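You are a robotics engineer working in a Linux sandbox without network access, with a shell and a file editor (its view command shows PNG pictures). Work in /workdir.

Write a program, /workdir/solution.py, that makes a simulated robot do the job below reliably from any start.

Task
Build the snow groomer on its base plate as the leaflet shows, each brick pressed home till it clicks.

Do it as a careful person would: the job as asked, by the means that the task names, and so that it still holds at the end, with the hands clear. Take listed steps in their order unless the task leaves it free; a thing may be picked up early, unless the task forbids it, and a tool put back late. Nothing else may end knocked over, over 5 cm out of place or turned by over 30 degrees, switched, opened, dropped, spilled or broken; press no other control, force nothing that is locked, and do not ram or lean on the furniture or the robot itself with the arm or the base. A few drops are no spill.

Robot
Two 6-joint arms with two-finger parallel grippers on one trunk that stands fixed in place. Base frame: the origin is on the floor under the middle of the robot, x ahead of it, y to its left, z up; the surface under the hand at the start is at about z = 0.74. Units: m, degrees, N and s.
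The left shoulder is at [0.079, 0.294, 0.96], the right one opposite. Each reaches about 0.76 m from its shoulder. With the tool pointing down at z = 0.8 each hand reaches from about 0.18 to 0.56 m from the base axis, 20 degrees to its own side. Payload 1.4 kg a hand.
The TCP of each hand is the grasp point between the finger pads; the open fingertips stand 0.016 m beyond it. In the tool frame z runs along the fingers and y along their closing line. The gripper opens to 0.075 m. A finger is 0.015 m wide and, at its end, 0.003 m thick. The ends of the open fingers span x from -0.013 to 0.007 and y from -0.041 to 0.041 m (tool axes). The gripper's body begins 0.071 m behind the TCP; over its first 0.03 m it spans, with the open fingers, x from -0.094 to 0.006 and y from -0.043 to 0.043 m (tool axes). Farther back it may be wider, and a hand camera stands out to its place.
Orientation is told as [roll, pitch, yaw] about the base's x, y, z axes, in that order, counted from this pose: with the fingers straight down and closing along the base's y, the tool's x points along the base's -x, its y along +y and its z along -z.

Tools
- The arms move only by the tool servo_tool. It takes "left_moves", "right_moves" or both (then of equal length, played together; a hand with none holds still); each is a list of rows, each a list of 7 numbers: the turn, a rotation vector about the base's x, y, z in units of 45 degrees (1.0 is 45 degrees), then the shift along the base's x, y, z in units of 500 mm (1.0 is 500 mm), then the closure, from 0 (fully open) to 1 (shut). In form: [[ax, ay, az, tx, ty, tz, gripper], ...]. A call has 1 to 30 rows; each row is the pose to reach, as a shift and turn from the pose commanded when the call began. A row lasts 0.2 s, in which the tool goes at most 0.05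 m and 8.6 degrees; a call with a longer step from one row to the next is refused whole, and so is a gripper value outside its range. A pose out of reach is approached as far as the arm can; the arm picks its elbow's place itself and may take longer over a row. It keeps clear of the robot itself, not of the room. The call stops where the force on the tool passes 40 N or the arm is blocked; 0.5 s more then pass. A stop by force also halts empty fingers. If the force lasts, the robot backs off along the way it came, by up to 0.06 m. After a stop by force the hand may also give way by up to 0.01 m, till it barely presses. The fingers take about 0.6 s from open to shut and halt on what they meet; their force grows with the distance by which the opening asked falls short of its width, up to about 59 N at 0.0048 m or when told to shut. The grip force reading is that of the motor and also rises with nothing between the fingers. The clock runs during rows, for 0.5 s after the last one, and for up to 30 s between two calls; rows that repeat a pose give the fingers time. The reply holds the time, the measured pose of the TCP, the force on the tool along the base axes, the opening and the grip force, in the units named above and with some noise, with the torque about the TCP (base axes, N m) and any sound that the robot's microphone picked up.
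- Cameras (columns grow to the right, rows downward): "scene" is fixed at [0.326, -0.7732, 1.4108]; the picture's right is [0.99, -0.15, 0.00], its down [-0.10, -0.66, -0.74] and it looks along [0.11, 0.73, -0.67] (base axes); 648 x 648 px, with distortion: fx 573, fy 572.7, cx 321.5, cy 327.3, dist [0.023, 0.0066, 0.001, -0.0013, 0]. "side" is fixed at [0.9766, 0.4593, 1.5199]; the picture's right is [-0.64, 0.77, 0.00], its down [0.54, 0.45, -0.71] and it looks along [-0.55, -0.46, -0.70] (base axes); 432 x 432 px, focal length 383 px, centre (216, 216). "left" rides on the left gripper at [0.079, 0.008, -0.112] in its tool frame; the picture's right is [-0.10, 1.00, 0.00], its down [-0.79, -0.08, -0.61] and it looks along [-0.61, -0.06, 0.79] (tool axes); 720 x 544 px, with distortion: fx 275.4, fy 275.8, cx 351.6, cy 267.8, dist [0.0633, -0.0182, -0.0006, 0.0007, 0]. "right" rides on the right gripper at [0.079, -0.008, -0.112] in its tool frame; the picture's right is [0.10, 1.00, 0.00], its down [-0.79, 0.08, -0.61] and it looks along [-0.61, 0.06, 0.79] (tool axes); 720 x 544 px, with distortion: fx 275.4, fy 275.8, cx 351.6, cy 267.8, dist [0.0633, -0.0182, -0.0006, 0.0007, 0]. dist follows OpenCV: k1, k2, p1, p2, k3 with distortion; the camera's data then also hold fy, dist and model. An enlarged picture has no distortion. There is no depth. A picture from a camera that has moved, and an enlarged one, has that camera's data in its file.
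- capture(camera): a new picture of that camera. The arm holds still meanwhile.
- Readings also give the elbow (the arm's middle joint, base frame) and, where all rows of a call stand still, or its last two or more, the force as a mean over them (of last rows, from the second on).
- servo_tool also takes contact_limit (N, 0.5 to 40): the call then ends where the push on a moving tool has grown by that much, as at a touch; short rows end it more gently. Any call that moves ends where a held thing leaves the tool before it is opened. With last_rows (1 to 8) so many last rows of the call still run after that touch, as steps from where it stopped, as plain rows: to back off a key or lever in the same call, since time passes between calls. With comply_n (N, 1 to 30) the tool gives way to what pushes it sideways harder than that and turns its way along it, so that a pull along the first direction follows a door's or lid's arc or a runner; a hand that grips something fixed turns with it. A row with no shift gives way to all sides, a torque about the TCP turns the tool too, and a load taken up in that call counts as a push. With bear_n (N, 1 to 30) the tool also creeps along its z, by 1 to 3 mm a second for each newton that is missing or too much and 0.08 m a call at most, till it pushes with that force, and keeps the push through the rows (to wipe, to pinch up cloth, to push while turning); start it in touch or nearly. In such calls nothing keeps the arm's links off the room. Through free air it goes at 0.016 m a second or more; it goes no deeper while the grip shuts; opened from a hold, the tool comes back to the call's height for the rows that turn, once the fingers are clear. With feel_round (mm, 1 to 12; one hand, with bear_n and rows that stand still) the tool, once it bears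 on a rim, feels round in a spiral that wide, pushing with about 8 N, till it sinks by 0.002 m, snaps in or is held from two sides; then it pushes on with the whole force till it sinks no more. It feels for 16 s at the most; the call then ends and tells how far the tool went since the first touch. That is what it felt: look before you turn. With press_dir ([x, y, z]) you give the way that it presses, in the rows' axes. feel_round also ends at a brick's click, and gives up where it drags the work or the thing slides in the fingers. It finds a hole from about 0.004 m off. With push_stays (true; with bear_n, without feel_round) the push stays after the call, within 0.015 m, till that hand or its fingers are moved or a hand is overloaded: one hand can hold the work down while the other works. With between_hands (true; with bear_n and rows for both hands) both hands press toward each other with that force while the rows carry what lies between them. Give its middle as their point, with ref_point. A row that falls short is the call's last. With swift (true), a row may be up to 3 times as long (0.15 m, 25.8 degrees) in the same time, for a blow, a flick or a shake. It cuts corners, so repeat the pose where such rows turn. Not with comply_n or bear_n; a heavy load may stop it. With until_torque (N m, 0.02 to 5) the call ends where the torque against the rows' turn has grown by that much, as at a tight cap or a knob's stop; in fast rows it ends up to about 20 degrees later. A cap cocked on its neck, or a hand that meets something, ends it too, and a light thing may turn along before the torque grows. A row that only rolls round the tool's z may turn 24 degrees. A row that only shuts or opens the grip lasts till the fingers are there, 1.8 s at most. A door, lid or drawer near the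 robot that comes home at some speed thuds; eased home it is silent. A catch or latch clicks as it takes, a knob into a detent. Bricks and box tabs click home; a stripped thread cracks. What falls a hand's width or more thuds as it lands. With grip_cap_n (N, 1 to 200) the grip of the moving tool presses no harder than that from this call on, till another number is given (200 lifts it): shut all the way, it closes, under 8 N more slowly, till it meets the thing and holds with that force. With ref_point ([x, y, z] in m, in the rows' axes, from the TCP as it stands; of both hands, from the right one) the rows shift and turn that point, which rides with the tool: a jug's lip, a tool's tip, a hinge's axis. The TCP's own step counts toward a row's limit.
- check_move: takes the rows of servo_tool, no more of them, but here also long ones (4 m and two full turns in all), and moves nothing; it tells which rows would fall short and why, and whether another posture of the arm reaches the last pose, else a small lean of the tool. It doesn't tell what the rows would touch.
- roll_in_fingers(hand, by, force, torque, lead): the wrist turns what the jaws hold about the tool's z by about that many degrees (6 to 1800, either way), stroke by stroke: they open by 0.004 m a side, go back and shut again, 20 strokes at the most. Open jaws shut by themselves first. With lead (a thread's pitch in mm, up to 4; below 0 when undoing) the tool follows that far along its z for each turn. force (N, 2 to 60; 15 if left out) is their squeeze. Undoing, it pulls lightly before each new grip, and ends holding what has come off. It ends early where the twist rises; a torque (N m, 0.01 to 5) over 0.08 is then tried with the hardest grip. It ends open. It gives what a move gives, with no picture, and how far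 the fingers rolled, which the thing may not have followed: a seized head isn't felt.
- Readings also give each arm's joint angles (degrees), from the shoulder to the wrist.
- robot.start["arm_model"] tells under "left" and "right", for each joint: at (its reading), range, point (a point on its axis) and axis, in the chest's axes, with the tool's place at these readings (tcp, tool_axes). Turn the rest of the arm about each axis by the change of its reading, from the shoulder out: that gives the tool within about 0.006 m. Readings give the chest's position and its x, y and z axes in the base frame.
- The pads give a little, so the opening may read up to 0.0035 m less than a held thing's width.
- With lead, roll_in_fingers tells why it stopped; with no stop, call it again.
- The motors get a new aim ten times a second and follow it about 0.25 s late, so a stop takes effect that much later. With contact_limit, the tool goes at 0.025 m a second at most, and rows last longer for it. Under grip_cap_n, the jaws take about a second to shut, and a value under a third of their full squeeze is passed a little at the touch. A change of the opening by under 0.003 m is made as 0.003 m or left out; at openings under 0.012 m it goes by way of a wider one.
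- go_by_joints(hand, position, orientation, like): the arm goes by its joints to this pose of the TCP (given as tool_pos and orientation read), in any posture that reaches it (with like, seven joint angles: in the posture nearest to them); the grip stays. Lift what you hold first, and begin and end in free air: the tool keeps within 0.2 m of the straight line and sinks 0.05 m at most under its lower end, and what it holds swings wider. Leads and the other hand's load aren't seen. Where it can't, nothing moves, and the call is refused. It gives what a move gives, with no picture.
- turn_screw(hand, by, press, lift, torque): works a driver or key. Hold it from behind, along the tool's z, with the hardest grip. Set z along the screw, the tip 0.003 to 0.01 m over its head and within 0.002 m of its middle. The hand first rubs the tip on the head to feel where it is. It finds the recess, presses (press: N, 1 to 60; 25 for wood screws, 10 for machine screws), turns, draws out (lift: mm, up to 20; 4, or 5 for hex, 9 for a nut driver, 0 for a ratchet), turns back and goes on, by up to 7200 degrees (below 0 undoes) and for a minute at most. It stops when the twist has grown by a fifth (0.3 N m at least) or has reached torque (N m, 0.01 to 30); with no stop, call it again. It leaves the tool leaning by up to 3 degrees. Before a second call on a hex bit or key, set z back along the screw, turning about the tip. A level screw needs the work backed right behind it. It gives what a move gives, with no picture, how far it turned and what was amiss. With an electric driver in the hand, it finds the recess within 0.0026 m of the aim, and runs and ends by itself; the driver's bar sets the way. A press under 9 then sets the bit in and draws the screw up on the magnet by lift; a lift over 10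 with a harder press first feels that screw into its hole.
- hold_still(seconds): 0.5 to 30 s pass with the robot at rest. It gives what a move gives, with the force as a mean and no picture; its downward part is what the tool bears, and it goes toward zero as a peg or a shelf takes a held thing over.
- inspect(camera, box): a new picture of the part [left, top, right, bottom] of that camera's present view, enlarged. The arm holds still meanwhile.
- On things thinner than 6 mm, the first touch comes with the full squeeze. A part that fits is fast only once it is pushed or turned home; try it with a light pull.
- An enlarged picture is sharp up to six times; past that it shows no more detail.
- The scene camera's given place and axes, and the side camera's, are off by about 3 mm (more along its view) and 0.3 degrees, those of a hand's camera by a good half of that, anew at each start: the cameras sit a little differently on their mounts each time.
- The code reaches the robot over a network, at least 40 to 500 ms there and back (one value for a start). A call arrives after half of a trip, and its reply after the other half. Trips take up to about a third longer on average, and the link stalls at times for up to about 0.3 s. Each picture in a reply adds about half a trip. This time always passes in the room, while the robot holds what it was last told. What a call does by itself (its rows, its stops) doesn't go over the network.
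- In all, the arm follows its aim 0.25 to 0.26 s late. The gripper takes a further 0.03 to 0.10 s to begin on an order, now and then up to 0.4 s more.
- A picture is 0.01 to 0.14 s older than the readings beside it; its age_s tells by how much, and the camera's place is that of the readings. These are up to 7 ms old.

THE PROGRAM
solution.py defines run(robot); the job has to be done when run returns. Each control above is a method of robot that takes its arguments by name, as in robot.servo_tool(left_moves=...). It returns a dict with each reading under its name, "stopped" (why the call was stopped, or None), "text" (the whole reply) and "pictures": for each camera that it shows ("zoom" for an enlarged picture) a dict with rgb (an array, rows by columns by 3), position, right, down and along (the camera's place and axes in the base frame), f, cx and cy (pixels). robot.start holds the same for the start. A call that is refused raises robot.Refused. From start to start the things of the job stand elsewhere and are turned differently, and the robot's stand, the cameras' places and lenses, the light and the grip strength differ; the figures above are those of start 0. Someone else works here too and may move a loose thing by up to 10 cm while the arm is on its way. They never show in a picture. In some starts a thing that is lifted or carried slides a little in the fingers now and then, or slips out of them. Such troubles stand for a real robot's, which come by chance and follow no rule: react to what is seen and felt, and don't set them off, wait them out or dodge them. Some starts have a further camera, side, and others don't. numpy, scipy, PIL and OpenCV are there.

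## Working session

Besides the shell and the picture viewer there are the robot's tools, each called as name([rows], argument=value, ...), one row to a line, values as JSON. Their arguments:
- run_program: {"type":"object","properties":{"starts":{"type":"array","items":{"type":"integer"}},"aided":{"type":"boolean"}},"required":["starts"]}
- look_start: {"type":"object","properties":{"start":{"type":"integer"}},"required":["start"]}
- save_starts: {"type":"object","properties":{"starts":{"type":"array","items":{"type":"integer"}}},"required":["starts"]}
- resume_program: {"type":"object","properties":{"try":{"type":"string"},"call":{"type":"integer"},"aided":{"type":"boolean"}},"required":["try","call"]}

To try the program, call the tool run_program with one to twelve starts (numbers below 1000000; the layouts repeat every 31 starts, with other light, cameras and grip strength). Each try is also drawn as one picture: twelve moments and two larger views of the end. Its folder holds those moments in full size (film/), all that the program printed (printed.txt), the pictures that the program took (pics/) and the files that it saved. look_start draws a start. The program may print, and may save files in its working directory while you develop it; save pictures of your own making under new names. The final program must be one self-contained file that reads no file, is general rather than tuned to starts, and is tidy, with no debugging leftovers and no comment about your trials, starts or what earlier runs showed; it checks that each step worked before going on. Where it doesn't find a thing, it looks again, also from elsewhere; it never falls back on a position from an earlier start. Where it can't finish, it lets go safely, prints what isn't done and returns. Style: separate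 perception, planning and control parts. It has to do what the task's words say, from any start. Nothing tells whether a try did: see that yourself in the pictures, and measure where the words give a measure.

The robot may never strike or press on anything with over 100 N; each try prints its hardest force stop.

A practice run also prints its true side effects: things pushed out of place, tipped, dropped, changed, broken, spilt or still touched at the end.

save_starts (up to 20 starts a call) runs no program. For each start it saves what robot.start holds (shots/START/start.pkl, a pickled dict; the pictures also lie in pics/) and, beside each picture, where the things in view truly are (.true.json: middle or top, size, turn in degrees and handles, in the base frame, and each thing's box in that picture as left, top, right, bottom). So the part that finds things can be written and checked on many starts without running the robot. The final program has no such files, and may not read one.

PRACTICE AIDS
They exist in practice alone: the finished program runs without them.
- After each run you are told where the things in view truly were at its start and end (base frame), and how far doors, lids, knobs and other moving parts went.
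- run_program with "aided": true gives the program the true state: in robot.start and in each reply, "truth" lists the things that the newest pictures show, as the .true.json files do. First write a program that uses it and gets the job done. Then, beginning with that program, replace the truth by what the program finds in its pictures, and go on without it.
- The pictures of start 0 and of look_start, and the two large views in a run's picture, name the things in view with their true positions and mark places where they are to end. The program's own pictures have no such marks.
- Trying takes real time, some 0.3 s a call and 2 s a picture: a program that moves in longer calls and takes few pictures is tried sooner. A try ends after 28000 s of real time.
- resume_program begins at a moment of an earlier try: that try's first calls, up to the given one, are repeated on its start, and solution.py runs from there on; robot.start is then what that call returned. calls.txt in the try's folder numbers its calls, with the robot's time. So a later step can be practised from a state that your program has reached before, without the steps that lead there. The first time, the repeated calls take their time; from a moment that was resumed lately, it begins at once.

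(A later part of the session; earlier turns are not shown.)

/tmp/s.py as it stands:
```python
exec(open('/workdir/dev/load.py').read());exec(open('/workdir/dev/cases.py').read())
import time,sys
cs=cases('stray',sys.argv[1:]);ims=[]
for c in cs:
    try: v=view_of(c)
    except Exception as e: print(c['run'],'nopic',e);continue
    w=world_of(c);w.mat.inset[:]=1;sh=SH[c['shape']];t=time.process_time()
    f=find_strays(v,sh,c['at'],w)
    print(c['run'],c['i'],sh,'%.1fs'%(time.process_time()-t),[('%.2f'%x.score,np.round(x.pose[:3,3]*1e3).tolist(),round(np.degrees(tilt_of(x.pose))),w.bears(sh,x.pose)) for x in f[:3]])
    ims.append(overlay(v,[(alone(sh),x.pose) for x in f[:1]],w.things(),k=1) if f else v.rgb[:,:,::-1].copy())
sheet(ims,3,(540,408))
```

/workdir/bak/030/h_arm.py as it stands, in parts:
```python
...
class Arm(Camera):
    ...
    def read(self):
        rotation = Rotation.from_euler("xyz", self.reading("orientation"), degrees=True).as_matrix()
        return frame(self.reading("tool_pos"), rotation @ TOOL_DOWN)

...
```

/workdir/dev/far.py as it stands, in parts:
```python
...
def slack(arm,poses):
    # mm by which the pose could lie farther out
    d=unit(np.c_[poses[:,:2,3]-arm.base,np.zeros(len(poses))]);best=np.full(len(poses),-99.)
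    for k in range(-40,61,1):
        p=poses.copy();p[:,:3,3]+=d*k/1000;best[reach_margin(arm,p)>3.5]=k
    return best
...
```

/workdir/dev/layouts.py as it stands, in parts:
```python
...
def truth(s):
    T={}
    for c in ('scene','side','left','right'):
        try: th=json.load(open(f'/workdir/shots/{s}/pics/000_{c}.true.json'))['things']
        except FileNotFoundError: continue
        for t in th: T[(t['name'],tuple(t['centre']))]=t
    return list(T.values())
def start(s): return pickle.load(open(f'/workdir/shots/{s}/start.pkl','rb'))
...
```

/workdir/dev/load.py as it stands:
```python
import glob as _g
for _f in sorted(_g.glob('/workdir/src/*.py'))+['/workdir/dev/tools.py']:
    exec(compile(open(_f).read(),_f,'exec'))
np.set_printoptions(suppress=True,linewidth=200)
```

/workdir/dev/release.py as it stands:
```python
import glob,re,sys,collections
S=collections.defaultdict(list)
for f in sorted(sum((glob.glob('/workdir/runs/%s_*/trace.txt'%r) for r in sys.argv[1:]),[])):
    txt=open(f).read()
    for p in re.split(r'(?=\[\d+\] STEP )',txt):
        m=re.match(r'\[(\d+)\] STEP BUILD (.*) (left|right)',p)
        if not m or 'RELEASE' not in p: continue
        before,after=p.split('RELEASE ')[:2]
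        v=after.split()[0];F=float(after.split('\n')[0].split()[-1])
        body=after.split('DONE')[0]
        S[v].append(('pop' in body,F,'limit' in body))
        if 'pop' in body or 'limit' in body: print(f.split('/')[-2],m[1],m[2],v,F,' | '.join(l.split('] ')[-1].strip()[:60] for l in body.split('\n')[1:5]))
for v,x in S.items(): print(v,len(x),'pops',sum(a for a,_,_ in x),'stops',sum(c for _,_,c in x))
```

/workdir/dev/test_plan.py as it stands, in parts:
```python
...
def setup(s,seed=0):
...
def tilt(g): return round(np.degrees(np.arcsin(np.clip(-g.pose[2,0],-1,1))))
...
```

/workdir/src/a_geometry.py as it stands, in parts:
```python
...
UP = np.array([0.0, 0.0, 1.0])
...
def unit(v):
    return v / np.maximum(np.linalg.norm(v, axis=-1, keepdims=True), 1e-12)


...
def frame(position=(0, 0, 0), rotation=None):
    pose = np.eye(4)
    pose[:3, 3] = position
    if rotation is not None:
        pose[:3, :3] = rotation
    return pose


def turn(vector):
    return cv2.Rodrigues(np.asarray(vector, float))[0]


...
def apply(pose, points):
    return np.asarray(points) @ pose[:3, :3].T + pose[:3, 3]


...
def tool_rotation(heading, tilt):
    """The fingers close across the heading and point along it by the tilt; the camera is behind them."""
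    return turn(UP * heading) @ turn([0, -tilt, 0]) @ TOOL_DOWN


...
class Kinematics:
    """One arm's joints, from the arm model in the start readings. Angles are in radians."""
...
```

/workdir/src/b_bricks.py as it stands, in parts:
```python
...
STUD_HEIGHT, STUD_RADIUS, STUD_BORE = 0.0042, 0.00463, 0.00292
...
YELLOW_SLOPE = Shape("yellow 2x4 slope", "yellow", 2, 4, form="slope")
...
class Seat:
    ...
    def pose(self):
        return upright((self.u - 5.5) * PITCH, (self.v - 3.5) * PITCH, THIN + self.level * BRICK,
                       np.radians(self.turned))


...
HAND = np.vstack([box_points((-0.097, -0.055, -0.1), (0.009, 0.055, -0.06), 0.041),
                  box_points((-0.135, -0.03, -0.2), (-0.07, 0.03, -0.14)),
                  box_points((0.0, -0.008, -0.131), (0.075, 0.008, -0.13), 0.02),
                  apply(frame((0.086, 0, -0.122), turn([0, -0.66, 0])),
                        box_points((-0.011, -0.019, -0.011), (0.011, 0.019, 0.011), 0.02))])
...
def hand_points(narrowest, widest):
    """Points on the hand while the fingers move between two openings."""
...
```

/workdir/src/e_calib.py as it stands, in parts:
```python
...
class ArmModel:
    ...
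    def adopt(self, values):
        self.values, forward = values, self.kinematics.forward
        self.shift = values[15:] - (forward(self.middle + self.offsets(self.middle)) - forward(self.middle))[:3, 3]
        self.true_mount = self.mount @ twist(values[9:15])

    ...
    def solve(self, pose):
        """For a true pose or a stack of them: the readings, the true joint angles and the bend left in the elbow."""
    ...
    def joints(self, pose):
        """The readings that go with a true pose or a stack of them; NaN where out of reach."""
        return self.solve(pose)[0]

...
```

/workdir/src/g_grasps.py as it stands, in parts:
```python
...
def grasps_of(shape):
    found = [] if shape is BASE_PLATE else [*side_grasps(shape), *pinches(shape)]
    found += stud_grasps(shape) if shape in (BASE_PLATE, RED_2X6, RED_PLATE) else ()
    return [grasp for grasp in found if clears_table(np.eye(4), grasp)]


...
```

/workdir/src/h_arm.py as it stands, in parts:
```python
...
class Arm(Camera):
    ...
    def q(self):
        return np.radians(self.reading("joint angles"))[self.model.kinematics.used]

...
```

```bash
cd /workdir; for s in 3 5 19; do echo "== $s"; tac runs/035_start$s/trace.txt | awk '{print} /FORCED DROP/{exit}' | tac | cut -c1-230 | grep -v "held 0.[6-9]\|shut\|~ {'bear" | head -40; done; python3 dev/release.py 035
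```

```text
== 3
[437] FORCED DROP red 2x6 brick 11 20 from plate [0.087 0.026 0.061]
[440] MISHAP the red 2x6 brick slipped out of the right hand
[442] STRAY red 2x6 brick [('0.56', '13.5 -7.3 14.1 -78.9 116.8 -53.3', np.True_)]
[444]    found  | missing 0
[444] RIGHT red 2x6 brick tilt 129 to 29, blockers 0
[444] STEP relay red 2x6 brick right -76/32 cost 7.4 from [ 0.465 -0.183] to [ 0.469 -0.315] t=759
[446]    near 0.08 3.0 10.1 -14.6 0.0 3.3 2.8
[446] MISHAP the red 2x6 brick isn't where it was
[449]    found  | missing 1
[453]    found  | missing 1
[456]    found  | missing 1
[457]    found  | missing 1
[460]    found  | missing 1
[463]    found  | missing 1
[465]    found  | missing 1
[469]    found  | missing 1
[471]    found  | missing 1
[473]    found  | missing 1
[476]    found  | missing 1
[478]    found  | missing 1
[481]    found  | missing 1
[484]    found  | missing 1
[486]    found  | missing 1
[488]    found  | missing 1
[491]    found  | missing 1
[494]    found  | missing 1
[496]    found  | missing 1
[500]    found  | missing 1
[502]    found  | missing 1
[504]    found  | missing 1
[504] STEP relay red 2x6 brick left 20/25t cost 8.5 from [0.622 0.235] to [0.37 0.09] t=888
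[506]    near 0.86 -0.8 0.2 -3.7 0.3 0.5 0.1
[508]    near 0.85 -0.1 -1.6 -0.0 -0.0 -0.1 -0.1
[510]    near 0.80 -0.0 -1.1 0.2 0.0 -0.1 -0.1
[512]    near 0.82 -0.2 0.3 0.8 -0.0 -0.1 0.0
[514]    near 0.81 -0.2 0.2 -0.5 -0.0 -0.0 -0.0
[516]    near 0.81 0.3 0.3 0.9 -0.0 -0.1 0.1
[518]    near 0.81 -0.2 -0.3 0.2 -0.0 -0.1 0.0
[520]    near 0.81 0.5 -0.2 1.1 -0.1 -0.1 -0.1
[522]    near 0.81 -0.5 0.1 -0.1 -0.0 -0.0 0.0
== 5
[431] FORCED DROP yellow 1x2 brick 28 34 from plate [-0.009  0.017  0.053]
[434] MISHAP the yellow 1x2 brick slipped out of the right hand
[436] STRAY yellow 1x2 brick [('0.62', '0.5 -22.6 -42.5 -52.7 10.3 -12.0', np.False_), ('0.59', '-6.1 -17.5 -29.7 -53.1 90.0 -69.0', np.True_), ('0.58', '14.3 -7.0 -35.9 83.3 58.9 -82.8', np.False_)]
[438]    found  | missing 0
[438] RIGHT yellow 1x2 brick tilt 96 to 96, blockers 0
[438] STEP relay yellow 1x2 brick right 0/23 cost 5.6 from [ 0.457 -0.129] to [0.383 0.022] t=866
[440]    near 0.33 -20.2 8.5 2.3 -0.5 -2.6 -0.4
[440] MISHAP the yellow 1x2 brick isn't where it was
[442]    found  | missing 1
[445]    found  | missing 1
[447]    found  | missing 1
[448]    found  | missing 1
[450]    found  | missing 1
[452]    found  | missing 1
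[454]    found  | missing 1
[457]    found  | missing 1
[459]    found  | missing 1
[461]    found  | missing 1
[464]    found  | missing 1
[466]    found  | missing 1
[468]    found  | missing 1
[471]    found  | missing 1
[473]    found  | missing 1
[475]    found  | missing 1
[478]    found  | missing 1
[480]    found  | missing 1
[482]    found  | missing 1
[485]    found  | missing 1
[487]    found  | missing 1
[489]    found  | missing 1
[489] MISHAP no way on is seen
[491]    found  | missing 1
[494]    found  | missing 1
[496]    found  | missing 1
[497]    found  | missing 1
[499]    found  | missing 1
[501]    found  | missing 1
[503]    found  | missing 1
[506]    found  | missing 1
[508]    found  | missing 1
== 19
[190] FORCED DROP black 2x2 slope 11 16 from plate [ 0.068 -0.048  0.044]
[193] MISHAP the black 2x2 slope slipped out of the right hand
[195] STRAY black 2x2 slope []
[196] STRAY black 2x2 slope []
[200]    found  | missing 1
[203]    found  | missing 1
[206]    found  | missing 1
[207]    found  | missing 1
[211]    found  | missing 1
[213]    found  | missing 1
[215]    found  | missing 1
[220]    found  | missing 1
[223]    found  | missing 1
[225]    found  | missing 1
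[230]    found black 2x2 slope 0.52/0.3 | missing 0
[230] RIGHT black 2x2 slope tilt 90 None
[230] RIGHT black 2x2 slope tilt 90 None
[232]    near 0.84 -0.8 -0.0 -1.5 -0.1 -0.3 -0.2
[234]    near 0.68 -9.5 -1.6 -1.3 1.8 -6.7 0.1
[234] RIGHT black 2x2 slope tilt 88 None
[234] RIGHT black 2x2 slope tilt 88 None
[234] MISHAP no way on is seen
[238]    found  | missing 1
[241]    found  | missing 1
[244]    found  | missing 1
[245]    found  | missing 1
[249]    found  | missing 1
[251]    found  | missing 1
[253]    found  | missing 1
[258]    found  | missing 1
[261]    found  | missing 1
[263]    found  | missing 1
[268]    found black 2x2 slope 0.52/0.3 | missing 0
[268] RIGHT black 2x2 slope tilt 90 None
[268] RIGHT black 2x2 slope tilt 90 None
[270]    near 0.84 0.4 -0.4 -1.5 -0.1 -0.3 -0.1
[272]    near 0.68 -10.4 -1.5 -2.2 1.9 -6.8 0.1
[272] RIGHT black 2x2 slope tilt 88 None
[272] RIGHT black 2x2 slope tilt 88 None
[272] MISHAP no way on is seen
035_start1 453 yellow 1x2 brick full 27.5 ~ {}  heard: pop | press 12 F -2.9 2.9 13.5 T 0.0 -0.15 0.0 | model 0.73 4.6 8.7 -0.5 0.1 -0.5 -0.5 | 
035_start13 221 black 2x2 slope most 15.8 ~ {} the force on the tool passed its limit at 40 N (the rea | model 0.78 -0.2 -7.8 -0.1 0.4 -0.3 -0.3 | 
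most 34 pops 0 stops 1
full 26 pops 1 stops 0
half 19 pops 0 stops 0
```

```bash
cd /workdir && python3 /tmp/s.py 035_start3 035_start5 035_start19 | cut -c1-250
```

```text
035_start3 243 black 2x4 brick 23.1s [('0.80', [407.0, -84.0, 758.0], 14, np.True_), ('0.80', [407.0, -84.0, 757.0], 14, np.True_), ('0.80', [407.0, -84.0, 758.0], 14, np.True_)]
035_start3 442 red 2x6 brick 31.3s [('0.56', [465.0, -183.0, 815.0], 129, np.True_)]
035_start5 374 yellow 1x2 brick 2.6s [('0.74', [350.0, -48.0, 741.0], 0, np.True_)]
035_start5 436 yellow 1x2 brick 7.6s [('0.62', [457.0, -138.0, 753.0], 54, np.False_), ('0.59', [457.0, -129.0, 765.0], 96, np.True_), ('0.58', [477.0, -140.0, 759.0], 90, np.False_)]
035_start19 195 black 2x2 slope 29.8s []
035_start19 196 black 2x2 slope 19.4s []
```

View /tmp/m.png

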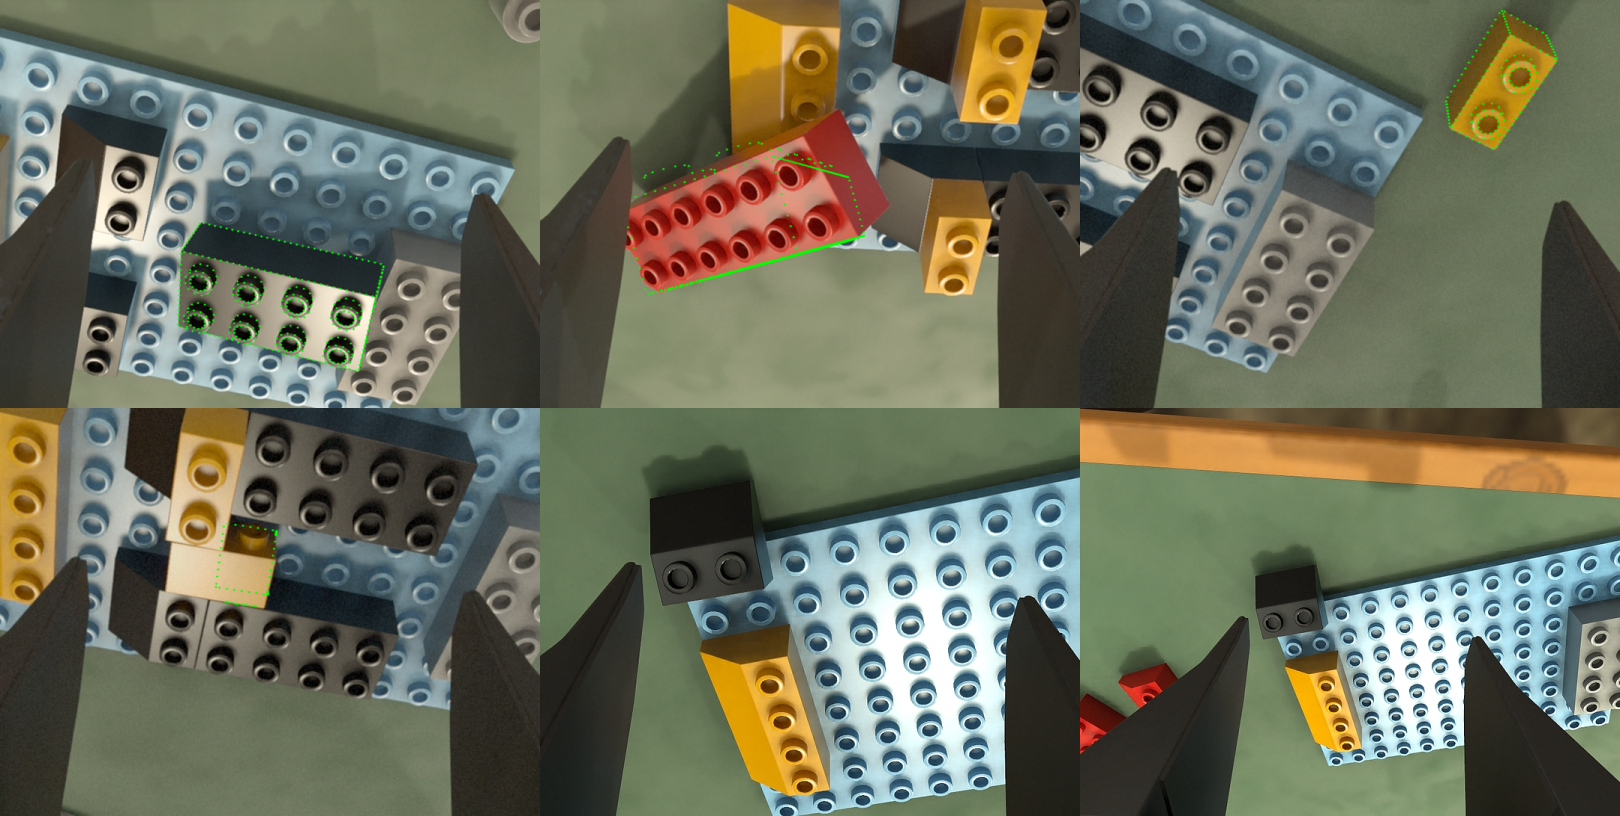

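```bash
cd /workdir && for f in $(grep -l "slipped" runs/0{17,18,19,21,25,27,30,31,32,33}_*/trace.txt 2>/dev/null); do echo "== $f"; grep -n "STEP\|slipped\|left the tool\|shut \|LAND\|Ew" $f | grep -B4 "MISHAP.*slipped" | cut -d: -f2- | cut -c1-170; done 2>/dev/null | head -90
```

```text
== runs/025_start107/trace.txt
[484]    Ew -4.7 3.1 7.6 0.8 -1.4 -0.3 | off 5.66 sc 0.79 0.72 F -0.6 0.0 -2.2
[500] STEP relay yellow 1x2 brick left 35/32 cost 4.8 from [0.542 0.151] to [ 0.37 -0.23] t=1062
[506]    shut 30.7 -0.9 0.0 -0.4 -0.0 -0.1 -0.3
[510]       ~ {} the held thing left the tool
[510] MISHAP the yellow 1x2 brick slipped out of the left hand
== runs/031_start146/trace.txt
[418]    LAND 1.4 0.5 7.6 T1.2
[427] STEP relay red 2x6 brick left 0/32 cost 6.0 from [0.438 0.367] to [0.41 0.09] t=669
[434]    shut 30.7 0.4 -0.0 -0.8 -0.1 0.1 0.2
[436]       ~ {} the held thing left the tool
[436] MISHAP the red 2x6 brick slipped out of the left hand
== runs/031_start147/trace.txt
[376]    shut 30.9 -1.3 0.0 0.2 0.1 0.3 -0.5
[386] STEP BUILD black 2x4 brick left 0/32 cost 0.2 from [ 0.39 -0.09] to [-0.016  0.032] t=626
[394]    shut 30.7 -0.8 0.2 -0.8 0.4 0.2 0.1
[396]       ~ {} the held thing left the tool
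[396] MISHAP the black 2x4 brick slipped out of the left hand
== runs/033_start149/trace.txt
[271]    LAND 0.4 -0.3 7.0 T2.0
[280] STEP BUILD yellow 1x2 brick right 0/32 cost 0.0 from [ 0.431 -0.289] to [ 0.024 -0.032] t=552
[287]    shut 30.9 0.0 0.1 -0.5 0.4 0.1 -0.2
[290]       ~ {} the held thing left the tool
[290] MISHAP the yellow 1x2 brick slipped out of the right hand
```

```bash
cd /workdir && cat > /tmp/sl.py <<'E'
import pickle,numpy as np,glob
for f in sorted(glob.glob('/workdir/runs/0[23]*_start*/log.pkl')):
    if '035' in f or '034' in f: continue
    try: L=pickle.load(open(f,'rb'))
    except Exception: continue
    for i,(n,a,r) in enumerate(L):
        if 'left the tool' in r.get('text',''):
            h='left' if 'left_moves' in a else 'right';rows=np.array(a[h+'_moves'])
            prev=[(j,x[2]) for j,x in enumerate(L[:i]) if h+'_tool_pos' in x[2]]
            shut=max(j for j,x in enumerate(L[:i]) if h+'_moves' in x[1] and len(x[1][h+'_moves'])==1 and x[1][h+'_moves'][0][6]==1)
            p0=np.array(L[shut][2][h+'_tool_pos']);p=np.array(r[h+'_tool_pos'])
            print(f.split('/')[-2],i,'since shut %.1fs'%(r['time_s']-L[shut][2]['time_s']),'moved',((p-p0)*1e3).round(),'rows',len(rows),'call %.1fs'%(r['time_s']-prev[-1][1]['time_s']),'goal',(rows[-1,3:6]*500).round(),r['stopped'],'open',r[h+'_opening'])
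E
python3 /tmp/sl.py; grep -l "left the tool" runs/*/printed.txt runs/*/calls.txt 2>/dev/null | head
```

```text
021_start70 103 since shut 8.6s moved [ -92. -114.    0.] rows 6 call 2.3s goal [26.  7. 17.] stopped in row 5 (right hand): the held thing left the tool; the commanded pose is now the measured one open 0.0
025_start107 510 since shut 7.8s moved [-186. -372.   16.] rows 30 call 7.8s goal [-186. -374.   14.] stopped in row 30 (left hand): the held thing left the tool; the commanded pose is now the measured one open 0.0
027_start128 794 since shut 31.3s moved [-28.  -3. -47.] rows 6 call 1.6s goal [-0. -3.  3.] stopped in row 3 (right hand): the held thing left the tool; the commanded pose is now the measured one open 0.0118
031_start146 436 since shut 1.7s moved [-0.  1. 28.] rows 1 call 0.5s goal [1. 0. 3.] stopped in row 1 (left hand): the held thing left the tool; the commanded pose is now the measured one open 0.0
031_start147 396 since shut 2.1s moved [ 1. -0. 28.] rows 1 call 0.9s goal [-1. -0.  3.] stopped in row 1 (left hand): the held thing left the tool; the commanded pose is now the measured one open 0.0
033_start149 290 since shut 6.3s moved [ -7. 156.  51.] rows 15 call 4.8s goal [-11. 173.  23.] stopped in row 12 (right hand): the held thing left the tool; the commanded pose is now the measured one open 0.0
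runs/012_start22/printed.txt
```

```bash
cd /workdir && cat dev/far.py; grep "CAL" runs/035_start24/trace.txt runs/025_start117/trace.txt | cut -c1-260; sed -n '/DONE/,$p' runs/035_start24/trace.txt | head -12; cat exp/stretch.py | head -50
```

```text
__name__='x';exec(open('/workdir/dev/test_plan.py').read())
def slack(arm,poses):
    # mm by which the pose could lie farther out
    d=unit(np.c_[poses[:,:2,3]-arm.base,np.zeros(len(poses))]);best=np.full(len(poses),-99.)
    for k in range(-40,61,1):
        p=poses.copy();p[:,:3,3]+=d*k/1000;best[reach_margin(arm,p)>3.5]=k
    return best
for s in map(int,sys.argv[1:]) if sys.argv[1:] else range(31):
    arms,w=setup(s)
    for a in arms:a.adopt(ArmModel.USUAL)
    for b in w.loose:
        arm=min(arms,key=lambda a:np.linalg.norm(b.pose[:2,3]-a.base));v=b.pose[:2,3]-arm.base;r=np.linalg.norm(v)
        if r<.62: continue
        G=grasps_of(b.shape);P=b.pose@np.array([g.approach for g in G]);sl=np.max([slack(a,P) for a in arms],0);i=sl.argmax();g=G[i]
        plain=sl[[np.allclose(g.pose,g.approach) for g in G]].max()
        if sl[i]<40: print(s,b.shape,'r %.3f yaw %.0f'%(r,np.degrees(wrap(yaw_of(b.pose)-np.arctan2(v[1],v[0])))),'slack',sl[i],'unskewed',plain,'tilt',tilt(g),'w',round(g.width*1e3),b.pose[:2,3].round(2))
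runs/035_start24/trace.txt:[51] CAL right [-0.1, -0.2, 0.2, -4.6, 0.5, 1.3, 0.6, 0.1, 0.7] [-1.9, -0.3, -0.1, -2.4, -0.0, 0.1, 0.1, -0.5, 0.3] tips True table 0.7397
runs/035_start24/trace.txt:[51] CAL left [0.0, -0.1, 0.6, -0.2, 0.5, -2.0, 0.5, -0.0, 0.6] [1.1, 0.1, 1.0, 1.5, -2.8, -1.4, -0.1, 0.5, -0.3] tips True table 0.7397
runs/025_start117/trace.txt:[52] CAL right [-0.1, -0.2, 0.2, -4.7, 0.5, 1.3, 0.6, 0.1, 0.7] [0.1, -0.1, -0.9, -0.9, -0.2, -0.2, 0.1, -0.4, 0.2] tips True table 0.7408
runs/025_start117/trace.txt:[52] CAL left [-0.1, -0.2, 0.6, -0.2, 0.3, -2.1, 0.6, -0.1, 0.6] [1.3, -3.1, 1.6, 1.7, -4.0, -2.0, -0.1, 0.4, -0.2] tips True table 0.7408
[144]    DONE short 0 q [ 3. 59. 55. 66. 90.  6.]
[147]    near 0.86 1.5 -1.1 -3.0 -0.1 -0.4 -0.3
[147] MISHAP no way on is seen
[149]    found  | missing 0
[151]    near 0.87 1.0 0.6 -3.2 -0.1 -0.4 -0.1
[151] MISHAP no way on is seen
[152] FINISH built 1 home 1 t=279 plate 509.8 184.8 739.7 0.0 0.0 -89.7
[152] END cpu 71 MB 557
import json
def _run(robot):
    job=Job(robot);W=job.world;OUT=[]
    th=robot.start['truth'];th=th['things'] if isinstance(th,dict) else th
    t=[t for t in th if 'base plate' in t['name']][0];TP=upright(*t['centre'][:2],t['foot_top_z'][0],np.radians(t['yaw']));W.plate=TP
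    h=job.use(job.hands[0]);K=h.model.kinematics
    d=TP[:2,3]-h.model.base;az=np.arctan2(d[1],d[0])
    for q3 in (95,75,62,54,47,41,36,32,29,26,23,29,41,62):
        b=np.radians(q3)-K.zero[2];lean=np.radians(72)-b/2
        q=K.zero+np.array([az,lean,b,np.radians(180)-lean-b+np.radians(-2),0,0]);q[3]=min(q[3],np.radians(80))
        r=h.play(h.rows_through([K.forward(q)],.03)[:30])
        h.play([h.read])
        f=find_plate(h,h.look(),W)
        say(q3,np.degrees(h.q).round(1),h.force,r['stopped'],bool(f))
        if f: OUT.append(dict(q=f[1].q,read=f[1].read,local=inv(f[1].pose)@f[0],true=TP,cmd=q,mount=h.model.mount))
    pickle.dump(OUT,open('stretch.pkl','wb'))
```

```bash
cd /workdir && cat > /tmp/k.py <<'E'
exec(open('/workdir/dev/load.py').read())
import sys;sys.path.insert(0,'/workdir/dev');import layouts
d=layouts.start(24);m=d['arm_model']['right']
for k,v in m.items(): print(k,v)
K=Kinematics(m,np.array(d['chest position']));print('zero',np.degrees(K.zero),'low',np.degrees(K.low),'high',np.degrees(K.high),K.upper,K.fore,K.drop,K.centre,K.shoulder,K.base)
# far bricks in all layouts
for s in range(31):
    r=[(min(np.linalg.norm(p[:2,3]-[.06,y]) for y in(-.3,.3)),k.name) for k,p in map(true_pose,layouts.truth(s))]
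    print(s,['%.3f %s'%x for x in sorted(r)[::-1][:2] if x[0]>.66])
E
python3 /tmp/k.py
```

```text
at [-31.27, 4.83, 0.0, 98.45, 76.39, 90.41, -30.87]
range [[-148.0, 173.0], [-88.0, 118.0], [0.0, 0.0], [2.0, 175.0], [-88.0, 88.0], [2.0, 178.0], [-118.0, 118.0]]
point [[0.06, -0.3, -0.0409], [0.0771, -0.3104, 0.0], [0.0771, -0.3104, 0.0], [0.0961, -0.3219, 0.2631], [0.3117, -0.4528, 0.2652], [0.3458, -0.4736, 0.1914], [0.3121, -0.4534, 0.1559]]
axis [[0.0, 0.0, 1.0], [0.5191, 0.8547, 0.0], [0.0, 0.0, 0.0], [0.5191, 0.8547, 0.0], [0.5191, 0.8547, 0.0], [-0.8547, 0.5191, -0.0058], [0.0012, -0.0091, -1.0]]
slides [False, False, False, False, False, False, False]
tcp [0.2682, -0.4543, 0.0248]
tool_axes [[-1.0, 0.007, -0.0013], [0.007, 0.9999, -0.0091], [0.0012, -0.0091, -1.0]]
zero [  0.00563293   0.00438086  13.75270151 -13.75660978  90.0003902    0.00572568] low [-148.  -88.    2.  -88.    2. -118.] high [173. 118. 175.  88. 178. 118.] 0.26403571728082537 0.25223516804759794 0.0740304664067811 [-0.04403097  0.00000548 -0.16632145] [0.02001424 0.9601    ] [ 0.0599 -0.3   ]
0 []
1 ['0.670 yellow 1x2 brick']
2 []
3 []
4 ['0.676 yellow 1x2 brick']
5 []
6 ['0.679 red 2x4 slope']
7 []
8 []
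9 []
10 []
11 []
12 []
13 ['0.662 red 2x6 brick']
14 []
15 []
16 []
17 []
18 []
19 ['0.687 black 2x2 slope']
20 []
21 ['0.661 black 2x4 brick']
22 []
23 ['0.707 black 2x2 slope']
24 ['0.708 yellow 2x4 slope']
25 []
26 []
27 ['0.690 black 2x4 brick']
28 []
29 ['0.694 yellow 1x2 brick', '0.670 red 2x4 plate']
30 []
```

```bash
cd /workdir && grep -H "CAL right" runs/0*_start{23,54,85,116,147,19,50,81,143,27,58,89,151,29,60,91,153}/trace.txt 2>/dev/null | cut -c1-170; cat > /tmp/f.py <<'E'
import sys;sys.argv=['x','0']
exec(open('/workdir/dev/far.py').read())
arms,w=setup(24);a=arms[1]
a.adopt(np.r_[np.radians([-0.1, -0.2, 0.2, -4.6, 0.5, 1.3, 0.6, 0.1, 0.7]),np.zeros(6),np.array([.1,-.5,.3])/1e3])
print('shift',a.shift*1e3)
b=[b for b in w.loose if b.shape is YELLOW_SLOPE][0]
G=grasps_of(b.shape);P=b.pose@np.array([g.approach for g in G]);sl=slack(a,P)
for i in np.argsort(-sl)[:8]:
    g=G[i];p=P[i].copy();p[:3,3]+=unit(np.r_[p[:2,3]-a.base,0])*sl[i]/1e3
    print(sl[i],tilt(g),round(g.width*1e3),'k'*(not np.allclose(g.pose,g.approach)),np.degrees(a.joints(p)).round(1),np.degrees(a.solve(p)[2]).round(1),'hand z',(apply(P[i],HAND)[:,2].min()-.74).round(4))
print(apply(b.pose,b.shape.studs)[:,:2]-a.base)
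# a fingertip on the nearest stud, any roll
stud=min(apply(b.pose,b.shape.studs),key=lambda s:np.linalg.norm(s[:2]-a.base))+UP*STUD_HEIGHT
az=np.arctan2(*(stud[:2]-a.base)[::-1]);pts=hand_points(0,0);res=[]
for roll in range(-180,180,15):
  best=(-99,)
  for t in range(30,76,3):
    for dh in range(-40,41,10):
        R=tool_rotation(az+np.radians(dh),np.radians(t))@turn(UP*np.radians(roll));q=pts@R.T;f=q[:-len(HAND)];low=f[f[:,2].argmin()]
        T=frame(stud-low,R)
        if apply(T,HAND)[:,2].min()>.748: best=max(best,(slack(a,T[None])[0],t,dh))
  print(roll,best)
E
python3 /tmp/f.py
```

```text
runs/021_start85/trace.txt:[54] CAL right [1.9, -0.1, -0.1, -1.4, 2.5, -0.3, 0.6, -1.0, -0.4] [0.8, 0.3, -2.0, 1.5, 2.7, 1.4] tips True table 0.7393
runs/025_start116/trace.txt:[53] CAL right [0.2, -0.3, 0.3, -2.1, 2.3, -0.5, 0.8, -0.0, 0.3] [0.2, 0.6, -1.5, 1.0, 0.7, 0.1, -0.4, -0.2, 0.4] tips True table 0.7403
runs/031_start147/trace.txt:[53] CAL right [0.1, -0.3, 0.2, -2.2, 2.3, -0.2, 0.6, -0.0, 0.7] [1.2, 0.3, -0.6, 2.5, -1.1, -0.8, -0.3, -0.1, 0.5] tips True table 0.7396
runs/035_start19/trace.txt:[49] CAL right [0.3, -0.2, 0.6, 0.7, 2.1, -2.7, 0.5, -0.0, 0.6] [0.8, -0.2, -2.8, -0.2, -0.5, -0.7, -0.4, -0.5, 0.5] tips True table 0.7403
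runs/021_start81/trace.txt:[48] CAL right [0.6, -0.1, 0.5, 0.8, 2.1, -2.5, 0.3, -0.3, 0.2] [2.2, 0.5, 0.3, -0.3, -0.3, -0.5] tips True table 0.7400
runs/023_start81/trace.txt:[48] CAL right [0.3, -0.2, 0.6, 0.8, 2.1, -2.5, 0.5, -0.0, 0.5] [2.3, 0.6, 0.3, 0.2, -1.0, -0.9, -0.4, -0.6, 0.5] tips True table 0.7406
runs/031_start143/trace.txt:[48] CAL right [0.3, -0.3, 0.6, 0.7, 2.2, -2.5, 0.5, 0.0, 0.6] [0.9, 2.1, -0.0, -0.5, -0.8, -1.0, -0.3, -0.9, 0.3] tips True table 0.7403
runs/033_start151/trace.txt:[58] CAL right [0.3, -0.3, 0.6, 3.3, 1.1, 2.6, 0.6, 0.2, 0.8] [-1.5, 1.0, 0.2, 0.8, -3.0, -1.5, 0.0, -0.6, 0.2] tips True table 0.7401
runs/021_start91/trace.txt:[55] CAL right [-0.2, 0.3, 0.1, 0.8, -0.3, -5.0, 0.4, -0.5, 0.0] [2.4, 1.0, 0.3, -1.3, 1.6, 1.2] tips True table 0.7403
runs/023_start91/trace.txt:[55] CAL right [-0.2, 0.1, 0.3, 0.8, -0.5, -5.2, 0.8, -0.4, 0.6] [2.5, 1.0, 0.3, -1.2, 1.2, 0.4, 0.0, 0.2, 0.0] tips True table 0.7406
runs/033_start153/trace.txt:[50] CAL right [0.1, 0.1, 0.4, 0.7, -0.2, -5.3, 0.8, -0.5, 0.6] [1.2, 1.3, 1.3, -2.6, 0.7, -0.1, -0.3, 0.1, -0.3] tips True table 0.7398
shift [-18.58238535   0.59398044   2.16826532]
-5.0 60 9  [ 0.6 78.3 44.4  1.7 92.5  0.5] 17.0 hand z 0.0089
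-8.0 60 9  [-2.7 78.6 43.5  3.1 76.7 -9. ] 15.6 hand z 0.0089
-13.0 56 9  [ 0.6 77.4 43.8  6.2 92.4  0.6] 16.2 hand z 0.0177
-13.0 59 9  [  3.9  78.3  43.8   4.1 108.2  10.2] 16.2 hand z 0.0089
-17.0 56 9  [-2.6 77.1 44.1  6.9 77.3 -9.5] 16.6 hand z 0.0177
-22.0 56 9  [  3.7  76.8  44.6   7.9 107.4  11. ] 17.4 hand z 0.0177
-25.0 53 9  [ 0.5 75.6 44.9 10.4 92.2  0.8] 17.7 hand z 0.028
-25.0 60 9  [ -5.9  77.7  44.3   6.9  61.5 -19.6] 16.9 hand z 0.0089
[[ 0.69232902 -0.0012193 ]
 [ 0.70574775 -0.00993352]
 [ 0.71916648 -0.01864775]
 [ 0.73258521 -0.02736197]]
-180 (np.float64(-99.0), 63, 40)
-165 (np.float64(-99.0), 51, 40)
-150 (np.float64(-99.0), 42, 40)
-135 (np.float64(-99.0), 42, 40)
-120 (np.float64(-16.0), 45, -10)
-105 (np.float64(9.0), 51, 10)
-90 (np.float64(28.0), 63, 10)
-75 (np.float64(26.0), 63, 20)
-60 (np.float64(26.0), 66, 20)
-45 (np.float64(22.0), 66, 10)
-30 (np.float64(3.0), 60, 10)
-15 (np.float64(-1.0), 60, 10)
0 (np.float64(-1.0), 60, 0)
15 (np.float64(-1.0), 60, 0)
30 (np.float64(3.0), 60, -10)
45 (np.float64(22.0), 66, -10)
60 (np.float64(26.0), 66, -10)
75 (np.float64(26.0), 63, -20)
90 (np.float64(28.0), 63, -10)
105 (np.float64(9.0), 51, -10)
120 (np.float64(-17.0), 45, 10)
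135 (np.float64(-34.0), 42, 20)
150 (np.float64(-99.0), 42, 40)
165 (np.float64(-99.0), 51, 40)
```

```bash
cd /workdir && grep -h "STEP" runs/0{25,27,30,31,33,35}_*/trace.txt | grep -o " [0-9-]*/[0-9]*[tk]* cost" | grep "/9t\|k cost\| 5[0-9]/" | sort | uniq -c; grep -H -A12 "STEP.*/9t" runs/0*/trace.txt | cut -c1-170 | head -40
```

```text
      7  50/32 cost
      1  50/32k cost
      1  50/64 cost
      1  53/32k cost
      2  55/16 cost
      6  55/32 cost
      1  55/64 cost
      1  56/32 cost
      2  60/9t cost
runs/025_start116/trace.txt:[212] STEP relay black 2x2 slope right 60/9t cost 15.8 from [ 0.771 -0.318] to [0.51 0.05] t=496
runs/025_start116/trace.txt-[215]    near 0.79 -5.5 -0.2 -0.7 -0.5 -0.1 -0.1
runs/025_start116/trace.txt-[217]    near 0.71 0.8 1.8 0.7 0.1 0.3 0.5
runs/025_start116/trace.txt-[219]    near 0.82 -0.6 -1.0 -0.6 -0.1 -0.2 -0.4
runs/025_start116/trace.txt-[220]    shut 8.3 -2.5 -0.1 0.9 -0.3 -0.0 -0.2
runs/025_start116/trace.txt-[222]    held 0.77 1.8 0.1 0.9 -0.1 -0.0 -1.4
runs/025_start116/trace.txt-[224]    held 0.78 0.2 -0.0 0.3 -0.1 -1.4 -0.1
runs/025_start116/trace.txt-[229] STEP BUILD black 2x2 slope left 0/32 cost 0.2 from [0.512 0.054] to [0.032 0.032] t=531
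runs/025_start116/trace.txt-[232]    near 0.83 -4.0 0.2 -2.8 -0.1 -0.0 -0.3
runs/025_start116/trace.txt-[234]    near 0.86 -1.7 0.6 0.4 -0.1 -0.1 -0.2
runs/025_start116/trace.txt-[236]    shut 30.5 -1.2 -0.1 1.6 -0.2 -0.1 -0.3
runs/025_start116/trace.txt-[239]    held 0.85 0.9 -0.3 0.1 -0.2 0.0 0.1
runs/025_start116/trace.txt-[242]    model 0.79 -1.6 1.0 -1.7 -0.4 0.1 0.1
--
runs/031_start147/trace.txt:[243] STEP relay black 2x2 slope right 60/9t cost 15.7 from [ 0.769 -0.319] to [ 0.37 -0.09] t=405
runs/031_start147/trace.txt-[246]    near 0.81 -5.2 2.2 -1.4 -0.3 0.2 0.9
runs/031_start147/trace.txt-[248]    near 0.67 -0.6 -0.6 0.3 -0.4 -0.2 -2.5
runs/031_start147/trace.txt-[250]    near 0.79 0.2 -0.3 -0.2 -0.0 1.4 0.0
runs/031_start147/trace.txt-[252]    near 0.82 0.4 1.5 0.1 0.1 0.5 -0.1
runs/031_start147/trace.txt-[253]    straddled 2.4 0.7 -1.3 F -7.2 0.4 3.7
runs/031_start147/trace.txt-[254]    shut 8.3 -1.2 -0.1 2.6 -0.5 -0.7 -0.5
runs/031_start147/trace.txt-[257]    held 0.83 3.2 0.7 -0.4 0.3 0.1 0.4
runs/031_start147/trace.txt-[259]    held 0.89 0.6 -0.1 0.1 -0.1 -0.8 -0.0
runs/031_start147/trace.txt-[264] STEP BUILD black 2x2 slope left 0/32 cost 0.2 from [ 0.378 -0.085] to [0.032 0.032] t=438
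runs/031_start147/trace.txt-[267]    near 0.81 -3.1 -1.9 1.2 -0.1 0.5 -1.0
runs/031_start147/trace.txt-[269]    near 0.81 -1.2 -0.1 0.1 0.2 0.0 -0.2
runs/031_start147/trace.txt-[271]    shut 30.7 -1.0 0.0 0.3 0.1 0.2 0.2
```

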